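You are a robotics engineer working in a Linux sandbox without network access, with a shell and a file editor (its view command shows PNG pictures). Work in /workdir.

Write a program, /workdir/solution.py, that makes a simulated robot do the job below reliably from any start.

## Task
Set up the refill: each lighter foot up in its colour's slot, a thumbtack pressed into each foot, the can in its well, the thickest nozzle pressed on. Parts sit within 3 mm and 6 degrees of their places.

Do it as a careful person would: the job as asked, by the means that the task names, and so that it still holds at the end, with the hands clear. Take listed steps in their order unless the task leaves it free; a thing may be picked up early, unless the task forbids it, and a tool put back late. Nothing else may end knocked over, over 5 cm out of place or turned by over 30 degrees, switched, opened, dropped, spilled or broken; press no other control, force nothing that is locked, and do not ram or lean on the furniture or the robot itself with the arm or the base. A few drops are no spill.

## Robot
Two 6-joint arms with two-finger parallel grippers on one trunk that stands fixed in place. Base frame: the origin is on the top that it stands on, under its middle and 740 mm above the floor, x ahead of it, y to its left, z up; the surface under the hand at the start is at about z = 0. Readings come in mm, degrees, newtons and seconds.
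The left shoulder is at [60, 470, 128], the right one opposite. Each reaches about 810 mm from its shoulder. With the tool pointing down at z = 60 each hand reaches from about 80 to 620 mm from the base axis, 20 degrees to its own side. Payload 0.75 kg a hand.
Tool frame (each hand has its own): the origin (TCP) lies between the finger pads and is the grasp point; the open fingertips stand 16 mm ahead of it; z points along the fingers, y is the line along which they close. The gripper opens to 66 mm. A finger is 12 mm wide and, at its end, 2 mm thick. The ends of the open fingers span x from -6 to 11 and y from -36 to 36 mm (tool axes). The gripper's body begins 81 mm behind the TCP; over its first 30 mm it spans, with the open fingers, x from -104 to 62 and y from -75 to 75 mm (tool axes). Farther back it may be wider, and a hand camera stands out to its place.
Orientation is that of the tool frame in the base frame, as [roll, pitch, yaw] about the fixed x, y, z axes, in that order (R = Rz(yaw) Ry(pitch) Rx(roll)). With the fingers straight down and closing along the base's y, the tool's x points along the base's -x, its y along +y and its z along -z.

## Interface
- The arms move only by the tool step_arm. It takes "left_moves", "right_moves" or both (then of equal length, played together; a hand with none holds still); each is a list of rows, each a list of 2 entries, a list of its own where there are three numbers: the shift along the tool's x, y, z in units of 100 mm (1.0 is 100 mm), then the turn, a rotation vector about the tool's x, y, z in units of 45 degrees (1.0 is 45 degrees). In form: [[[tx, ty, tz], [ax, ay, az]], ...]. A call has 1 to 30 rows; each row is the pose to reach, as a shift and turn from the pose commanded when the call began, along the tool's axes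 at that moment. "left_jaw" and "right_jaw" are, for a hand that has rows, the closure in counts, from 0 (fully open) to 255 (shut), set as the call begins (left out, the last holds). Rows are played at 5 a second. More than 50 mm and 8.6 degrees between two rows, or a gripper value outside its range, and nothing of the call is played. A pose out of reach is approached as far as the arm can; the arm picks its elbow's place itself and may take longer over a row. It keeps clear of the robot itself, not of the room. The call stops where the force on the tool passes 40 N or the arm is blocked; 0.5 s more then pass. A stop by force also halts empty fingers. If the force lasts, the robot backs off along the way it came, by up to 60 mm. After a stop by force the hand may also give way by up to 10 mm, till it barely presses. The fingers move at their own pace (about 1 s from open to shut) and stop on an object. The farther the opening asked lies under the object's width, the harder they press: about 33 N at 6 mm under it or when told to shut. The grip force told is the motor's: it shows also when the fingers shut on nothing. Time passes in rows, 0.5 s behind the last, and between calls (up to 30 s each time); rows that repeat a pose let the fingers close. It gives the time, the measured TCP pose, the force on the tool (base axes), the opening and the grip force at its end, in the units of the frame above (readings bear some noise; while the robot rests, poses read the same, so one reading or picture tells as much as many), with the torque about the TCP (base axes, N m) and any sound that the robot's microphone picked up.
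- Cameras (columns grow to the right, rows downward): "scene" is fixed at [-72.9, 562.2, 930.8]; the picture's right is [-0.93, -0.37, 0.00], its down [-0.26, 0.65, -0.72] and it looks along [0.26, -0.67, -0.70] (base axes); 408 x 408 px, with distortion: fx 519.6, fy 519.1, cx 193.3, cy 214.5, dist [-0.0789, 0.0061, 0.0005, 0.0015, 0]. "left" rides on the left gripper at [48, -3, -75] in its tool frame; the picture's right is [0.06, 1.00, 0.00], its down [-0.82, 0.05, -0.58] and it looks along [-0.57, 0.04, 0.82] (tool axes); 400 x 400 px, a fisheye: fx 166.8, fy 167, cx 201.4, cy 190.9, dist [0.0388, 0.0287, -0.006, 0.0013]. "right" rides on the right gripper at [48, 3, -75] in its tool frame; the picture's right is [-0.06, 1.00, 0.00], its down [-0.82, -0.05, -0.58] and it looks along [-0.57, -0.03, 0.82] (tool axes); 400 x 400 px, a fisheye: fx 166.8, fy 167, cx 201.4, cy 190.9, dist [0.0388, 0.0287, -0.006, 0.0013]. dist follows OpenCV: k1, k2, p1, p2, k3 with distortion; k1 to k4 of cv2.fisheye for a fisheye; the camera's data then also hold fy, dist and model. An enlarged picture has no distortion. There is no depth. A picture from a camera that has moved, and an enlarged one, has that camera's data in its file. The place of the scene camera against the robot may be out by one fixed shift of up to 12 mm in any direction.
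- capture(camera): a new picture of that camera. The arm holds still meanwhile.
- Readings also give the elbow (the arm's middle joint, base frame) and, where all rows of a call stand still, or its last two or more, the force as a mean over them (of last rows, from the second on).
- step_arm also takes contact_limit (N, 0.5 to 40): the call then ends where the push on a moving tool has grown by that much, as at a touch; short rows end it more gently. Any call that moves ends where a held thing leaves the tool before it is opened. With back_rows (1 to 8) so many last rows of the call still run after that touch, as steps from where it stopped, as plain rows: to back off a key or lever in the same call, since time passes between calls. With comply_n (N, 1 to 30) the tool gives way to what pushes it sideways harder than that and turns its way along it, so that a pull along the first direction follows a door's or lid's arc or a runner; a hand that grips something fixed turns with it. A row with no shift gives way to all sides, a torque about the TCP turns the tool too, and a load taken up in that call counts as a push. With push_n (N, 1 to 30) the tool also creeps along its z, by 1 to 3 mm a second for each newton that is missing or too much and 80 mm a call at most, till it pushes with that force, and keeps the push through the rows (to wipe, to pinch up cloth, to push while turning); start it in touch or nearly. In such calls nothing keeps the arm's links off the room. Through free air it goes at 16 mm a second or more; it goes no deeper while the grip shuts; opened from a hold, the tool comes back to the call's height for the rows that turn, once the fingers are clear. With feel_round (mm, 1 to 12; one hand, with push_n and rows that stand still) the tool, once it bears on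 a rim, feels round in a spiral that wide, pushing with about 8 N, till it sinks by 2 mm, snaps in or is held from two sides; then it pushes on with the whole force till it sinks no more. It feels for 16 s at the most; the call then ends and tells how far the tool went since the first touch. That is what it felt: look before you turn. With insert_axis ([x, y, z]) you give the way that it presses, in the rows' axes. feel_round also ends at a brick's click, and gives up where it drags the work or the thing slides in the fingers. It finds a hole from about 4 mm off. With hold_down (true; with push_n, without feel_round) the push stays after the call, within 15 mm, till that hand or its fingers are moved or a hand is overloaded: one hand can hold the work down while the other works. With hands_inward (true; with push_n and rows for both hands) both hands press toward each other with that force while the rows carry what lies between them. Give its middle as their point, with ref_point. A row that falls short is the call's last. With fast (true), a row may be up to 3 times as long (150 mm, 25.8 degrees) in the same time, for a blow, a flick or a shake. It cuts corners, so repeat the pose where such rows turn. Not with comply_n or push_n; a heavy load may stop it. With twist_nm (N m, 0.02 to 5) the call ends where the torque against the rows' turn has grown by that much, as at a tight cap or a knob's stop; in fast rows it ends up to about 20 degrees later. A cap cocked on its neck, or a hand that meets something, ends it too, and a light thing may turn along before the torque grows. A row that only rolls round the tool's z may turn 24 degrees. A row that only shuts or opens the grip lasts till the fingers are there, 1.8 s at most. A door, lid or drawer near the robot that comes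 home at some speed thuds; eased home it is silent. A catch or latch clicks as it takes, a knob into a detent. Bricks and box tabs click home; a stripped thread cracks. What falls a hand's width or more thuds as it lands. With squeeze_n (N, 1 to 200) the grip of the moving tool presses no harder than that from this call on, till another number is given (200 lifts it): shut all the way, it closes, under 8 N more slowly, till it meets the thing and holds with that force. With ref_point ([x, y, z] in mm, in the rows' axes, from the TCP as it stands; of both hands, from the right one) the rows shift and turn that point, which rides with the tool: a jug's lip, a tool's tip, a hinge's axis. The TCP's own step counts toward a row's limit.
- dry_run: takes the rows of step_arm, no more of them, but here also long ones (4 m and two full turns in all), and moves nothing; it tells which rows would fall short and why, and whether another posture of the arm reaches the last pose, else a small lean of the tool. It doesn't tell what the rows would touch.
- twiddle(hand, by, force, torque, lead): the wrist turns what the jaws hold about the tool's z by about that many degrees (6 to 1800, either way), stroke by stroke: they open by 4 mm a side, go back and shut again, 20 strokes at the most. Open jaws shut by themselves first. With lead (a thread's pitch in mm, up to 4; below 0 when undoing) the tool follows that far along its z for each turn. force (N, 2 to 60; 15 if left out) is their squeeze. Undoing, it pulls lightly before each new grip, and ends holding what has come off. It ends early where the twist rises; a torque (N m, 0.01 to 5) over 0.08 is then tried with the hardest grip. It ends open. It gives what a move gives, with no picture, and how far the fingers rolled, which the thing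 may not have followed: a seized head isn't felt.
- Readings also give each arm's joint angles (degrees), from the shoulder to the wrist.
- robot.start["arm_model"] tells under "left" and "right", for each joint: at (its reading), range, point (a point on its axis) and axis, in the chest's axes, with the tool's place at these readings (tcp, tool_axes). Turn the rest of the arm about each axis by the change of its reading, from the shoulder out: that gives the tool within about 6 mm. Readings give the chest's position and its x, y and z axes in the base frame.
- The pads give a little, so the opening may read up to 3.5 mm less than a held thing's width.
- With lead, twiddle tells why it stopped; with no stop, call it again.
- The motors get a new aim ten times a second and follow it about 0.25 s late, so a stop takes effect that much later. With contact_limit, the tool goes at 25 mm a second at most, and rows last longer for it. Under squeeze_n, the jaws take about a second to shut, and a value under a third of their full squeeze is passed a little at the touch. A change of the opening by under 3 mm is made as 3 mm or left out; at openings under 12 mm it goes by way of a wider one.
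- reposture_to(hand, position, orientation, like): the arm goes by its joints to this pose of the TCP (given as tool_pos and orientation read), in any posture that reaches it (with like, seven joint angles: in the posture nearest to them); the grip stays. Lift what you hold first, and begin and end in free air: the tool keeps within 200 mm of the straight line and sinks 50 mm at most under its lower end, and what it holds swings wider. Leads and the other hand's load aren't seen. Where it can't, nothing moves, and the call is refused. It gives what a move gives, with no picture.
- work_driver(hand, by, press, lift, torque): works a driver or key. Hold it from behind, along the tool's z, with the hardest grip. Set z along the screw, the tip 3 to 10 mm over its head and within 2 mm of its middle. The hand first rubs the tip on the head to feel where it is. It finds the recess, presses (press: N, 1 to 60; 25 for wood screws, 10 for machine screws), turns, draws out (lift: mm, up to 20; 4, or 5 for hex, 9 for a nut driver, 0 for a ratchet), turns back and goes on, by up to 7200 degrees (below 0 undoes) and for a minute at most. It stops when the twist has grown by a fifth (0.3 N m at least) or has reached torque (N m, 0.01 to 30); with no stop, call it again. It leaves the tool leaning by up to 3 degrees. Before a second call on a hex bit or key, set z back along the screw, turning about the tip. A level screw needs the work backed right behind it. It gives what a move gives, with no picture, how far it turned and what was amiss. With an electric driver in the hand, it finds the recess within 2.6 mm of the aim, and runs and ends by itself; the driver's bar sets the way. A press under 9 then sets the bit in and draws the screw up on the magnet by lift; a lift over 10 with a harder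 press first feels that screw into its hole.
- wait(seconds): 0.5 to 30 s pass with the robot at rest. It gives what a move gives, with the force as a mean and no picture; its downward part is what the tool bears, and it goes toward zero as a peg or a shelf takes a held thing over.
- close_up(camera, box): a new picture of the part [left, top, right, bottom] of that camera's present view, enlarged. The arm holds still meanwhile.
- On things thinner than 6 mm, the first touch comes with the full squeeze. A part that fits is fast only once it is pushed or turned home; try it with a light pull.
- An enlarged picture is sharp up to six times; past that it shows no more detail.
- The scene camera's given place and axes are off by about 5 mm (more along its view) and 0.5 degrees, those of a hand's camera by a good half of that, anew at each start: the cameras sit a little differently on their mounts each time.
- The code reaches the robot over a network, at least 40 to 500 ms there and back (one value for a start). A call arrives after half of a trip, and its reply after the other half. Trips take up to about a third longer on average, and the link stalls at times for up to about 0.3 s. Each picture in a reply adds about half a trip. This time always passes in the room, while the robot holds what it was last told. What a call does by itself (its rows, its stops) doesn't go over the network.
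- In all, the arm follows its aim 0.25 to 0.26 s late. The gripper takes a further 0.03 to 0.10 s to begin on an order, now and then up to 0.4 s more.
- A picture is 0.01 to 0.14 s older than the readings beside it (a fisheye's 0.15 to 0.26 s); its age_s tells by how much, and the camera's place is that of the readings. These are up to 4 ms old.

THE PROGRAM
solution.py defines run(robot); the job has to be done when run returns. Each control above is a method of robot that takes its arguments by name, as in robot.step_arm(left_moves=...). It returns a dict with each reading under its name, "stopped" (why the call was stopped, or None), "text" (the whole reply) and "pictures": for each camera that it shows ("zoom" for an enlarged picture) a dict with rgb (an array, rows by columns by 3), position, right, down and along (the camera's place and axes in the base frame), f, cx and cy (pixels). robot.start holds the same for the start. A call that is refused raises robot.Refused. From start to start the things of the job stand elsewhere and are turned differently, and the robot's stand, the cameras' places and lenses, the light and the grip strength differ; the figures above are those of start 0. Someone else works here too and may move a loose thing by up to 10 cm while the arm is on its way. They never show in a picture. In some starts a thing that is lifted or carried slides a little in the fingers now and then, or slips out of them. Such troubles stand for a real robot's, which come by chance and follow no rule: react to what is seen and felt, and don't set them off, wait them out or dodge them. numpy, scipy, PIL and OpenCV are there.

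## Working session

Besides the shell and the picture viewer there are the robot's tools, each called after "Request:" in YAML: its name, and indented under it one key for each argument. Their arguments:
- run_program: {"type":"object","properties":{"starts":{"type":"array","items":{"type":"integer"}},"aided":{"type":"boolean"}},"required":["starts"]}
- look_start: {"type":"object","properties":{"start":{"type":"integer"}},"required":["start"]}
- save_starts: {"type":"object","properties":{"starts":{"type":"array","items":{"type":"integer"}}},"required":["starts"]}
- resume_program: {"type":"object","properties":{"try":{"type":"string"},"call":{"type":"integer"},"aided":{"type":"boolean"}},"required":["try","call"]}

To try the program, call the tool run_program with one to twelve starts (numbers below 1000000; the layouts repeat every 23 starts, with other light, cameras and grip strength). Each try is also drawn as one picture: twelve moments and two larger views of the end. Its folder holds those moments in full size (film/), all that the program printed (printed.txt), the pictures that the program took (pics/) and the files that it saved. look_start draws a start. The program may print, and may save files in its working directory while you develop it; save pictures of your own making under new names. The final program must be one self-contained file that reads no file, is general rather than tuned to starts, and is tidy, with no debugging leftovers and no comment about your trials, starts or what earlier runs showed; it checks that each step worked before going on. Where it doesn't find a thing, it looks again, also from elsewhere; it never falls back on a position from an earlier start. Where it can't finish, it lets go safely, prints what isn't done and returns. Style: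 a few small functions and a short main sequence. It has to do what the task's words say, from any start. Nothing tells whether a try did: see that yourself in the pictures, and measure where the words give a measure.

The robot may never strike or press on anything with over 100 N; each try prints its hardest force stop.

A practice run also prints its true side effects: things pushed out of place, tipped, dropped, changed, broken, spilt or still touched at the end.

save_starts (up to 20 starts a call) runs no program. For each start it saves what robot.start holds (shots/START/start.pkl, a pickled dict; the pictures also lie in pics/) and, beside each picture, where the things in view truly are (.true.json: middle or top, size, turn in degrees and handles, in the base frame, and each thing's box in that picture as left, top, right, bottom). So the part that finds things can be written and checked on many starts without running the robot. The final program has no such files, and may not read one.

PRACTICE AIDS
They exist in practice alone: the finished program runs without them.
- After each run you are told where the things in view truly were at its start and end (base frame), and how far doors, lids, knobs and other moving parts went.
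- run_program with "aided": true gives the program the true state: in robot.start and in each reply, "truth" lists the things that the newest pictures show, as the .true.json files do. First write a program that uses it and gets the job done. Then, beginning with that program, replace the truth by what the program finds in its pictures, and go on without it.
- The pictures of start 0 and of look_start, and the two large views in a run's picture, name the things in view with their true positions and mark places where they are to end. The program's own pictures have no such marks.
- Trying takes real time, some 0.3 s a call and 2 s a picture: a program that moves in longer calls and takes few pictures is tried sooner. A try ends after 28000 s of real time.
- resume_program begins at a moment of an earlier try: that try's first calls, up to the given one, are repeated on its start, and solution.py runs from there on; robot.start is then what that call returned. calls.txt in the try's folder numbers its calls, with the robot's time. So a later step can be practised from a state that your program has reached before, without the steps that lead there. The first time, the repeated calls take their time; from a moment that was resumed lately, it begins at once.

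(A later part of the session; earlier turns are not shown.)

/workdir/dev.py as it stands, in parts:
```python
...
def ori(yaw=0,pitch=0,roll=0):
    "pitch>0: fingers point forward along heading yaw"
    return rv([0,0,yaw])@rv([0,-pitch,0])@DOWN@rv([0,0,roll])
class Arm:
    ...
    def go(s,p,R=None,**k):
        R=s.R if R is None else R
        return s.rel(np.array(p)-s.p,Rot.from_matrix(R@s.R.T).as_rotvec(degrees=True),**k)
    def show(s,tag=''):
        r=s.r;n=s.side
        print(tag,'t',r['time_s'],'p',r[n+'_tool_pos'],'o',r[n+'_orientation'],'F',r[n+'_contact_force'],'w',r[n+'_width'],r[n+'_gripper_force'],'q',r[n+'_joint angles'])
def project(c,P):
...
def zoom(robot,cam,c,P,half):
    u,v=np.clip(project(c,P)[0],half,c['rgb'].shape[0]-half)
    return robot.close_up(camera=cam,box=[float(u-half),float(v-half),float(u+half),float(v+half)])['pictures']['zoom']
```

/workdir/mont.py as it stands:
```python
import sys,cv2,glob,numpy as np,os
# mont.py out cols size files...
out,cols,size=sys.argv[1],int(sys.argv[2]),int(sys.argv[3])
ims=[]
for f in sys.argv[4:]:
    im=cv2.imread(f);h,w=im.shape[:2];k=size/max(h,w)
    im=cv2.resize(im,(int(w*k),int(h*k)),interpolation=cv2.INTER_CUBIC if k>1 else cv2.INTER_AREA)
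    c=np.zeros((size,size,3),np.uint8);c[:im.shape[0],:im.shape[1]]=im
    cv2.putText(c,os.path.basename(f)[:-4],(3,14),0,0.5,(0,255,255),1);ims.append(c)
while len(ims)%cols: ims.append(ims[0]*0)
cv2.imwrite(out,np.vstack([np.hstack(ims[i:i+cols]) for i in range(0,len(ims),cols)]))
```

```bash
cd /workdir; ls runs/006_start15/pics; python3 mont.py tmp/a.png 4 500 $(ls runs/006_start15/pics/*.png | grep -v 000_)
```

```text
000_left.json
000_left.png
000_right.json
000_right.png
000_scene.json
000_scene.png
006_zoom.json
006_zoom.png
007_zoom.json
007_zoom.png
008_right.json
008_right.png
011_zoom.json
011_zoom.png
012_right.json
012_right.png
013_zoom.json
013_zoom.png
016_zoom.json
016_zoom.png
017_zoom.json
017_zoom.png
019_zoom.json
019_zoom.png
020_zoom.json
020_zoom.png
023_zoom.json
023_zoom.png
025_zoom.json
025_zoom.png
026_zoom.json
026_zoom.png
```

View /workdir/tmp/a.png

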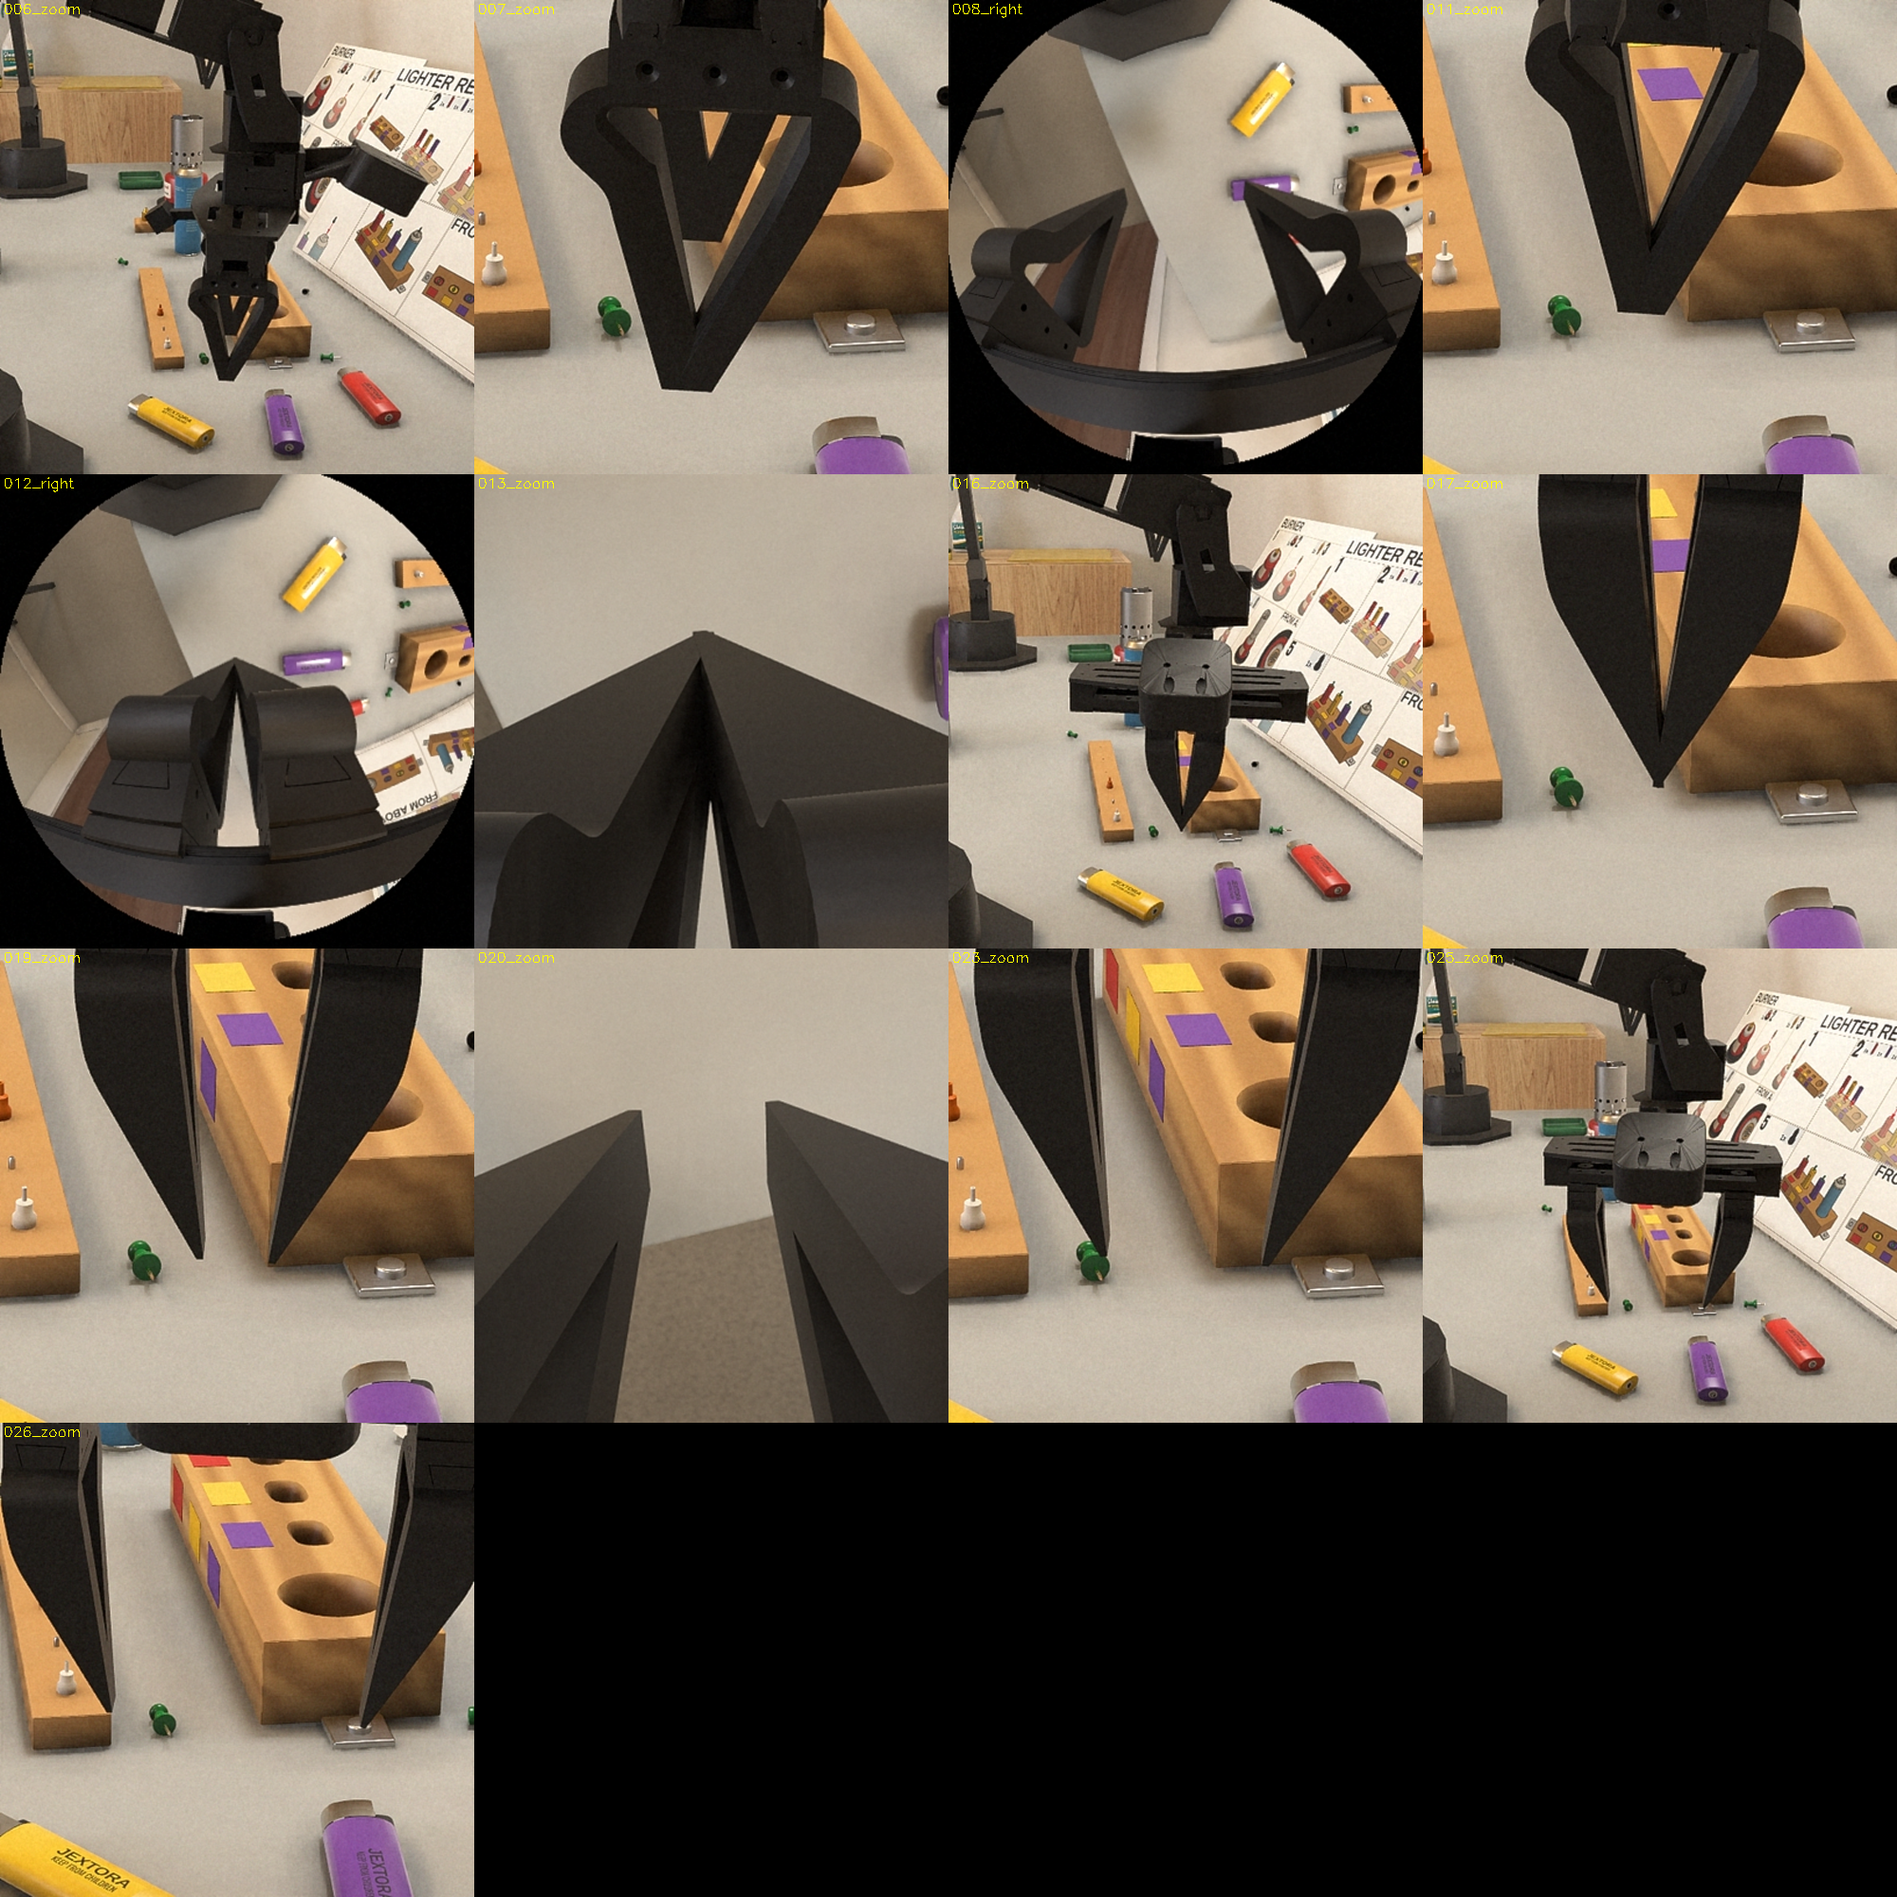

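```bash
cd /workdir; cat >> dev.py <<'E'
CAMP=np.array([48,3,-75.])
def look_pose(target,dist,yaw,pitch,roll=0,back=12):
    "tool pose whose camera sees target `back` degrees above the picture's middle"
    R=ori(yaw,pitch,roll);a=np.radians(34.8+back)
    d=R@np.array([-np.sin(a)*0+-np.sin(np.radians(34.8-back)),0,np.cos(np.radians(34.8-back))])
    return np.array(target)-d*dist-R@CAMP,R
E
cat > solution.py <<'E'
import sys,os,time,pickle; sys.path.insert(0,'/workdir')
from dev import *
def run(robot):
    a=Arm(robot,'right')
    sc=robot.start['pictures']['scene']
    log=[]
    zoom(robot,'scene',sc,[330,-180,20],70)
    T=[355,-160,35]
    for yaw,pitch,roll,dist in [(0,0,0,260),(0,0,0,200),(30,0,0,230),(60,0,0,230),(90,0,0,230),(60,20,0,230),(30,20,0,230),(0,20,0,230),(0,40,0,230),(25,40,0,230),(50,40,0,230),(50,-20,0,230),(0,-20,0,230),(-30,0,0,230),(-60,0,0,230),(-30,20,0,230),(0,0,0,260)]:
        p,R=look_pose(T,dist,yaw,pitch,roll,back=35)
        a.go(p,R);a.go(p,R,hold=2);a.show()
        c=robot.capture(camera='right')['pictures']['right']
        z=zoom(robot,'right',c,T,75)
        log.append((a.r,c,z))
    pickle.dump((robot.start,log),open('log.pkl','wb'))
E
```

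```text
(no output)
```

Request:
run_program:
  starts: [8,15]

```text
start 8: the program ran to its end; ended at 51 s after 69 calls; force stops 0; side effects: none; picture: runs/007_start8/film.png
truly, at the start (base frame, mm): empty lighter middle [168.0, -326.0, 7.0], turned 16.0 degrees; empty lighter middle [256.0, -386.0, 7.0], turned -24.0 degrees; empty lighter middle [370.0, -418.0, 7.0], turned -21.0 degrees; small gas can middle [357.0, 91.0, 70.0], turned -80.0 degrees; thumbtack middle [439.0, -174.0, 4.0], turned -84.0 degrees; thumbtack middle [282.0, 1.0, 4.0], turned 52.0 degrees; burner tube middle [335.0, 295.0, 104.0], turned -90.0 degrees; wind shield middle [335.0, 295.0, 109.0], turned -90.0 degrees; scrap tray middle [265.0, 455.0, 9.0], turned -90.0 degrees; bench burner middle [335.0, 295.0, 38.0], turned -90.0 degrees; burner leaflet middle [614.0, 325.0, 133.0], turned -90.0 degrees; refill leaflet middle [581.0, -310.0, 133.0], turned -92.0 degrees; sooty jet middle [295.0, 165.0, 21.0], turned -90.0 degrees; new jet middle [255.0, 165.0, 21.0], turned -90.0 degrees
truly, at the end (base frame, mm): empty lighter middle [168.0, -326.0, 7.0], turned 16.0 degrees; empty lighter middle [256.0, -386.0, 7.0], turned -24.0 degrees; empty lighter middle [370.0, -418.0, 7.0], turned -21.0 degrees; small gas can middle [357.0, 91.0, 70.0], turned -80.0 degrees; thumbtack middle [447.0, -257.0, 4.0], turned -22.0 degrees; thumbtack middle [439.0, -174.0, 4.0], turned -84.0 degrees; thumbtack middle [282.0, 1.0, 4.0], turned 52.0 degrees; thick adapter nozzle middle [362.0, -308.0, 6.0], turned 161.0 degrees; burner tube middle [335.0, 295.0, 104.0], turned -90.0 degrees; wind shield middle [335.0, 295.0, 109.0], turned -90.0 degrees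; middling adapter nozzle middle [245.0, -190.0, 20.0], turned -90.0 degrees; refill leaflet middle [581.0, -310.0, 133.0], turned -92.0 degrees; thin adapter nozzle middle [245.0, -270.0, 20.0], turned -90.0 degrees; scrap tray middle [265.0, 455.0, 9.0], turned -90.0 degrees; bench burner middle [335.0, 295.0, 38.0], turned -90.0 degrees; burner leaflet middle [614.0, 325.0, 133.0], turned -90.0 degrees
 t 3.2 p [403.8, -163.0, 219.6] o [-179.8, -0.2, 179.9] F [-7.6, -6.5, -4.1] w 66.1 0.1 q [41.8, 21.2, 0.0, 62.5, 0.0, 96.7, 41.8]
 t 5.6 p [403.3, -162.3, 156.8] o [-179.8, -0.2, -179.9] F [5.8, 4.7, 1.0] w 66.1 0.1 q [41.8, 21.1, 0.0, 74.7, 0.1, 84.5, 41.7]
 t 8.5 p [399.1, -138.0, 189.6] o [-180.0, 0.0, -149.9] F [-6.0, -6.2, -3.3] w 66.1 0.2 q [44.4, 23.6, 0.0, 64.5, 0.0, 92.0, 14.2]
 t 11.4 p [381.4, -119.2, 190.2] o [-179.9, 0.0, -119.5] F [-5.2, -6.5, -3.1] w 66.1 0.1 q [47.6, 23.9, 0.0, 63.8, -0.1, 92.3, -13.0]
 t 14.3 p [358.5, -111.6, 189.2] o [179.9, 0.0, -89.9] F [8.1, 9.3, 2.7] w 66.1 0.0 q [50.2, 21.8, 0.0, 67.4, 0.0, 90.9, -39.9]
 t 17.3 p [353.5, -168.1, 198.5] o [179.9, 20.5, -120.4] F [5.1, 4.6, 1.9] w 66.1 0.1 q [43.0, -0.5, 0.0, 98.7, 6.6, 62.3, -18.8]
 t 20.2 p [349.4, -167.2, 199.2] o [179.9, 20.1, -150.2] F [-4.0, -4.8, -4.2] w 66.1 0.0 q [49.4, -0.6, 0.0, 98.6, -7.3, 63.2, 21.8]
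 t 23.1 p [348.0, -163.0, 197.0] o [180.0, 20.2, 179.9] F [-3.2, -6.0, -3.6] w 66.1 0.1 q [54.5, 3.9, 0.0, 93.5, -17.2, 71.4, 58.5]
 t 25.8 p [293.2, -162.5, 184.8] o [-179.7, 39.9, 180.0] F [1.9, 6.4, 0.9] w 66.1 0.0 q [71.2, -3.6, 0.0, 111.7, -42.4, 64.5, 87.7]
 t 28.6 p [298.4, -191.6, 184.6] o [180.0, 39.6, -154.5] F [-1.3, -2.7, -2.3] w 66.1 0.1 q [61.1, -16.7, 0.0, 125.0, -33.1, 42.9, 54.4]
 t 31.5 p [317.9, -209.4, 185.0] o [179.9, 40.0, -130.2] F [4.6, 5.4, 0.2] w 66.1 0.0 q [42.8, -20.0, 0.0, 127.9, 8.6, 32.7, -12.7]
 t 34.8 p [410.7, -100.2, 165.8] o [179.9, -14.5, -130.0] F [-3.4, -4.3, -1.6] w 66.1 0.2 q [46.8, 54.6, 0.0, 14.6, -0.9, 125.3, -3.7]
 t 38.3 p [453.7, -162.3, 163.7] o [179.8, -20.0, 180.0] F [10.5, 6.9, 1.4] w 66.1 0.0 q [33.6, 47.7, 0.0, 29.8, 12.7, 118.8, 38.1]
 t 41.4 p [393.7, -188.6, 193.8] o [179.9, 0.3, 149.9] F [-1.2, -2.0, -1.9] w 66.1 0.1 q [40.2, 15.2, 0.0, 76.4, -0.2, 88.3, 70.3]
 t 44.2 p [376.5, -204.2, 190.1] o [179.9, 0.0, 120.0] F [4.7, 4.9, 0.8] w 66.1 0.0 q [40.0, 10.6, 0.0, 83.5, 0.1, 85.7, 99.9]
 t 47.5 p [346.7, -159.0, 199.9] o [179.9, 20.1, 150.3] F [2.3, 3.8, 3.3] w 66.1 0.0 q [56.6, 10.6, 0.0, 84.1, -20.1, 84.2, 88.1]
 t 50.6 p [404.6, -162.9, 219.8] o [179.8, -0.2, -179.9] F [-7.4, -6.5, -5.0] w 66.1 0.0 q [41.6, 21.0, 0.0, 62.7, 0.3, 96.3, 41.5]

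start 15: the program ran to its end; ended at 85 s after 69 calls; force stops 0; side effects: none; picture: runs/007_start15/film.png
truly, at the start (base frame, mm): empty lighter middle [235.0, -390.0, 7.0], turned 40.0 degrees; empty lighter middle [331.0, -402.0, 7.0], turned -7.0 degrees; empty lighter middle [419.0, -368.0, 7.0], turned 6.0 degrees; small gas can middle [307.0, 53.0, 70.0], turned 158.0 degrees; thumbtack middle [209.0, 15.0, 4.0], turned -129.0 degrees; thumbtack middle [281.0, -282.0, 4.0], turned 167.0 degrees; thumbtack middle [410.0, -290.0, 4.0], turned -124.0 degrees; burner tube middle [335.0, 295.0, 104.0], turned -90.0 degrees; wind shield middle [335.0, 295.0, 109.0], turned -90.0 degrees; scrap tray middle [265.0, 455.0, 9.0], turned -90.0 degrees; bench burner middle [335.0, 295.0, 38.0], turned -90.0 degrees; burner leaflet middle [614.0, 325.0, 133.0], turned -90.0 degrees; sooty jet middle [295.0, 165.0, 21.0], turned -90.0 degrees; new jet middle [255.0, 165.0, 21.0], turned -90.0 degrees
truly, at the end (base frame, mm): empty lighter middle [235.0, -390.0, 7.0], turned 40.0 degrees; empty lighter middle [331.0, -402.0, 7.0], turned -7.0 degrees; empty lighter middle [419.0, -368.0, 7.0], turned 6.0 degrees; small gas can middle [307.0, 53.0, 70.0], turned 158.0 degrees; thumbtack middle [209.0, 15.0, 4.0], turned -129.0 degrees; thumbtack middle [281.0, -282.0, 4.0], turned 167.0 degrees; thumbtack middle [410.0, -290.0, 4.0], turned -124.0 degrees; thick adapter nozzle middle [435.0, -114.0, 3.0], turned 5.0 degrees; burner tube middle [335.0, 295.0, 104.0], turned -90.0 degrees; wind shield middle [335.0, 295.0, 109.0], turned -90.0 degrees; refill leaflet middle [589.0, -151.0, 133.0], turned -80.0 degrees; scrap tray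 middle [265.0, 455.0, 9.0], turned -90.0 degrees; bench burner middle [335.0, 295.0, 38.0], turned -90.0 degrees; middling adapter nozzle middle [245.0, -190.0, 20.0], turned -90.0 degrees; thin adapter nozzle middle [245.0, -270.0, 20.0], turned -90.0 degrees; burner leaflet middle [614.0, 325.0, 133.0], turned -90.0 degrees
 t 4.8 p [404.1, -163.1, 219.3] o [-180.0, -0.3, 179.9] F [-4.9, -4.2, -2.2] w 66.1 0.1 q [41.6, 21.2, 0.0, 62.5, 0.2, 96.6, 41.7]
 t 9.2 p [403.9, -162.1, 157.1] o [-179.6, -0.1, -179.8] F [6.3, 6.2, 1.9] w 66.1 0.0 q [41.9, 21.2, 0.0, 74.3, -0.2, 84.8, 41.7]
 t 14.0 p [398.9, -138.5, 189.9] o [-179.7, 0.0, -150.0] F [-6.6, -7.1, -3.4] w 66.1 0.1 q [44.5, 23.5, 0.0, 64.5, -0.3, 92.1, 14.4]
 t 18.9 p [381.6, -118.5, 189.4] o [-179.9, -0.2, -120.0] F [-3.0, -2.7, -1.3] w 66.1 0.0 q [47.6, 24.2, 0.0, 63.5, -0.2, 92.5, -12.5]
 t 23.8 p [358.0, -111.6, 190.7] o [-179.9, 0.1, -89.8] F [8.7, 9.7, 3.4] w 66.1 0.1 q [50.3, 21.6, 0.0, 67.3, -0.1, 91.0, -40.0]
 t 28.9 p [353.7, -168.4, 198.8] o [-180.0, 20.2, -120.4] F [4.7, 4.6, 1.8] w 66.1 0.0 q [43.1, -0.5, 0.0, 98.6, 6.3, 62.6, -18.5]
 t 33.7 p [348.2, -168.3, 198.1] o [-179.8, 19.9, -150.3] F [-2.9, -3.1, -3.0] w 66.1 0.1 q [49.6, -0.7, 0.0, 98.8, -7.6, 63.3, 22.2]
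 t 38.6 p [347.9, -162.5, 198.5] o [179.7, 20.1, 179.9] F [-1.9, -3.2, -1.1] w 66.1 0.0 q [54.5, 3.8, 0.0, 93.4, -17.0, 71.4, 58.3]
 t 43.3 p [292.9, -163.4, 185.1] o [-179.8, 40.2, -179.9] F [2.5, 7.0, 0.6] w 66.1 0.1 q [71.3, -3.9, 0.0, 112.1, -42.7, 64.3, 87.8]
 t 48.1 p [300.4, -189.4, 185.6] o [-180.0, 40.0, -154.9] F [4.3, 5.1, 0.0] w 66.1 0.0 q [61.2, -16.3, 0.0, 124.5, -33.8, 42.9, 55.4]
 t 53.0 p [315.7, -210.4, 183.7] o [179.8, 39.8, -130.1] F [1.5, 2.6, -3.4] w 66.1 0.1 q [42.8, -20.2, 0.0, 128.3, 8.8, 32.7, -12.9]
 t 58.1 p [413.5, -100.1, 171.8] o [-179.9, -13.0, -130.3] F [-1.5, -1.5, 0.8] w 66.1 0.0 q [46.6, 53.9, 0.0, 14.7, -0.9, 124.4, -3.6]
 t 63.5 p [454.1, -163.3, 164.3] o [-179.9, -20.0, 179.4] F [13.1, 7.2, 1.2] w 66.1 0.0 q [33.5, 47.7, 0.0, 29.6, 12.6, 118.9, 38.6]
 t 68.6 p [393.3, -187.0, 193.7] o [179.4, 0.4, 150.1] F [-0.6, -0.9, -1.3] w 66.1 0.0 q [40.4, 15.0, 0.0, 76.8, -0.1, 87.6, 70.3]
 t 73.5 p [376.7, -204.4, 190.9] o [-180.0, -0.1, 120.0] F [8.1, 6.9, 3.4] w 66.1 0.1 q [39.9, 10.6, 0.0, 83.4, 0.2, 85.9, 99.9]
 t 78.5 p [347.1, -159.2, 197.5] o [179.9, 20.3, 150.3] F [3.4, 5.6, 2.6] w 66.1 0.1 q [56.6, 10.7, 0.0, 84.5, -20.3, 83.8, 88.3]
 t 83.6 p [404.6, -163.5, 220.4] o [-179.9, -0.3, 179.9] F [-7.1, -6.1, -4.8] w 66.1 0.0 q [41.6, 21.3, 0.0, 62.3, 0.1, 96.8, 41.7]
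```

```bash
cd /workdir; python3 mont.py tmp/a.png 6 330 $(ls runs/007_start8/pics/*.png | grep -v 000_)
```

```text
(no output)
```

View /workdir/tmp/a.png

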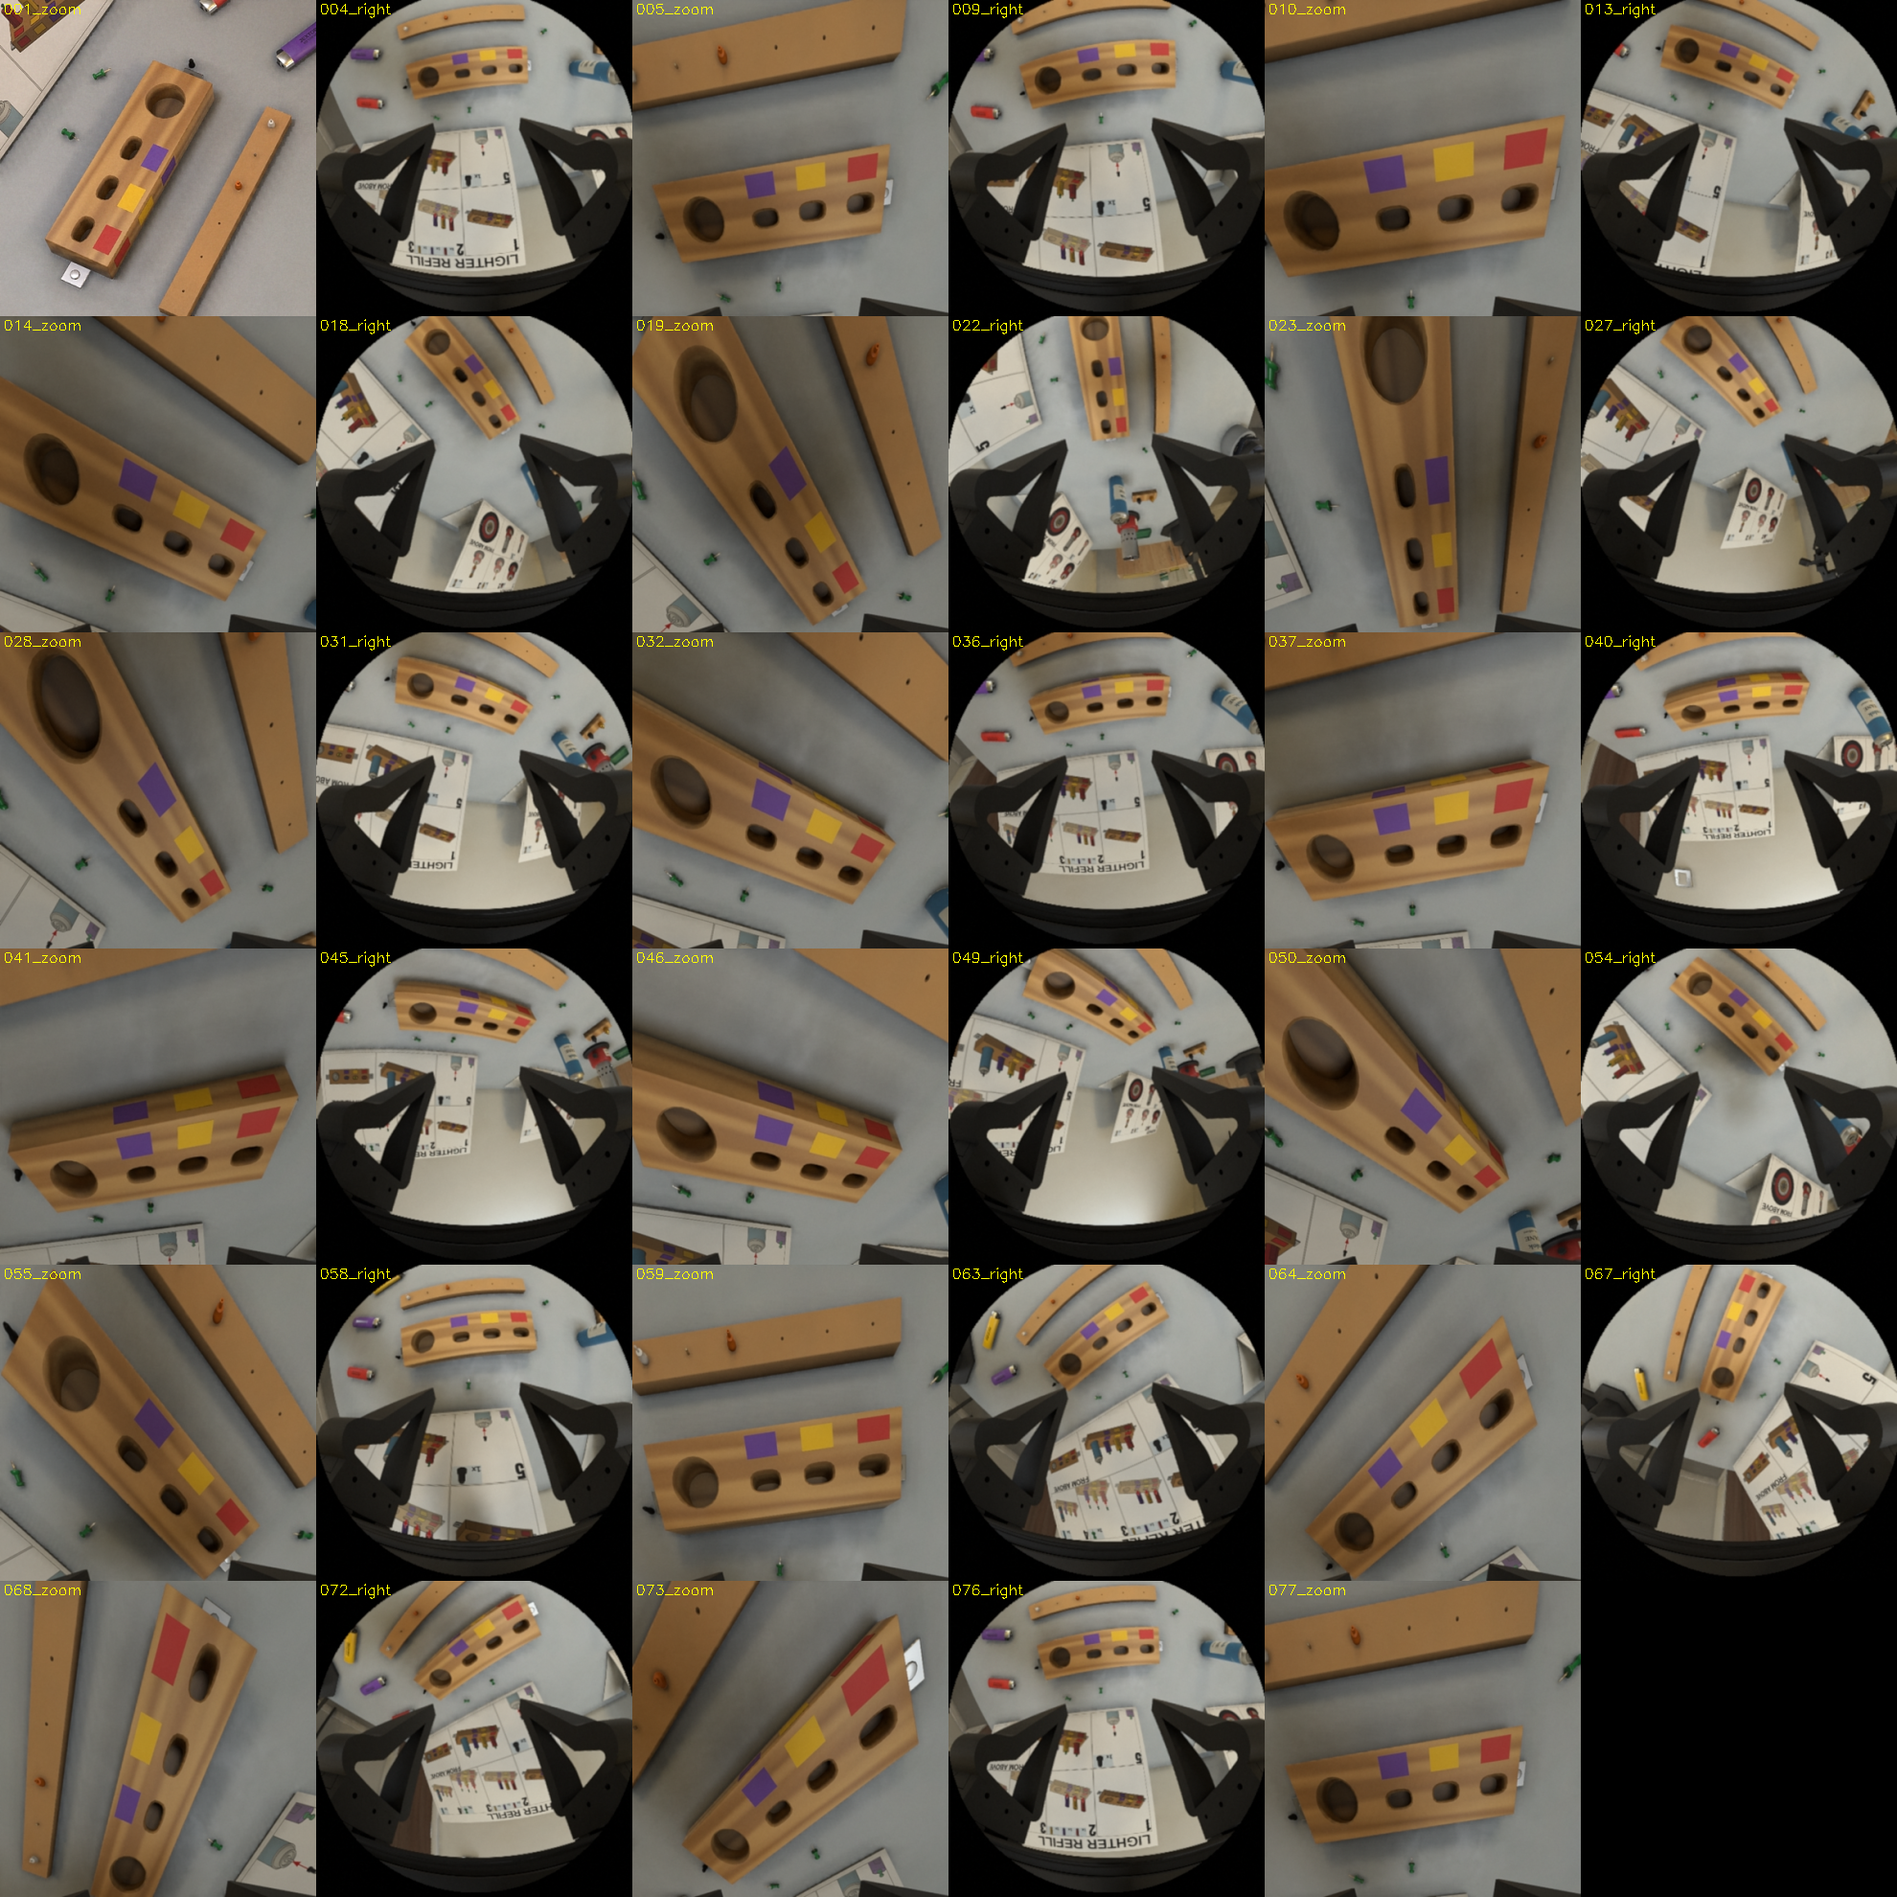

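```bash
cd /workdir; cat >> dev.py <<'E'
import json,pickle,glob
def load(f):
    c=json.load(open(f[:-4]+'.json'));c={k:(np.array(v) if isinstance(v,list) else v) for k,v in c.items()}
    c['rgb']=cv2.imread(f)[:,:,::-1].copy();return c
def ortho(c,x0,x1,y0,y1,z,s):
    "rows: x descending; cols: y descending"
    xs=x1-(np.arange(int((x1-x0)*s))+.5)/s;ys=y1-(np.arange(int((y1-y0)*s))+.5)/s
    X,Y=np.meshgrid(xs,ys,indexing='ij');P=np.c_[X.ravel(),Y.ravel(),np.full(X.size,z)]
    uv=project(c,P).astype(np.float32).reshape(X.shape+(2,))
    return cv2.remap(c['rgb'],uv[...,0],uv[...,1],cv2.INTER_CUBIC)
def grid(im,x1,y1,s,step=10):
    im=im.copy();o=im.copy()
    for i in range(0,im.shape[0],int(step*s)): cv2.line(o,(0,i),(im.shape[1],i),(0,255,255),1);cv2.putText(im,str(int(x1-i/s)),(0,i),0,.35,(255,255,255),1)
    for j in range(0,im.shape[1],int(step*s)): cv2.line(o,(j,0),(j,im.shape[0]),(0,255,255),1);cv2.putText(im,str(int(y1-j/s)),(j,10+10*(j//int(step*s)%2)),0,.35,(255,255,255),1)
    return cv2.addWeighted(im,.8,o,.2,0)
def save(f,im): cv2.imwrite(f,np.ascontiguousarray(im[:,:,::-1]))
E
python3 -c "
from dev import *
ims=[]
for f in ['runs/007_start8/pics/001_zoom.png','runs/003_start0/pics/002_zoom.png','runs/007_start8/pics/005_zoom.png']:
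    c=load(f)
    ims.append(grid(ortho(c,220,420,-330,-30,35,4),420,-30,4))
c=load('runs/007_start15/pics/001_zoom.png');ims.append(grid(ortho(c,220,420,-330,-30,35,4),420,-30,4))
save('tmp/a.png',np.vstack([np.hstack(ims[:2]),np.hstack(ims[2:])]))
"
```

```text
(no output)
```

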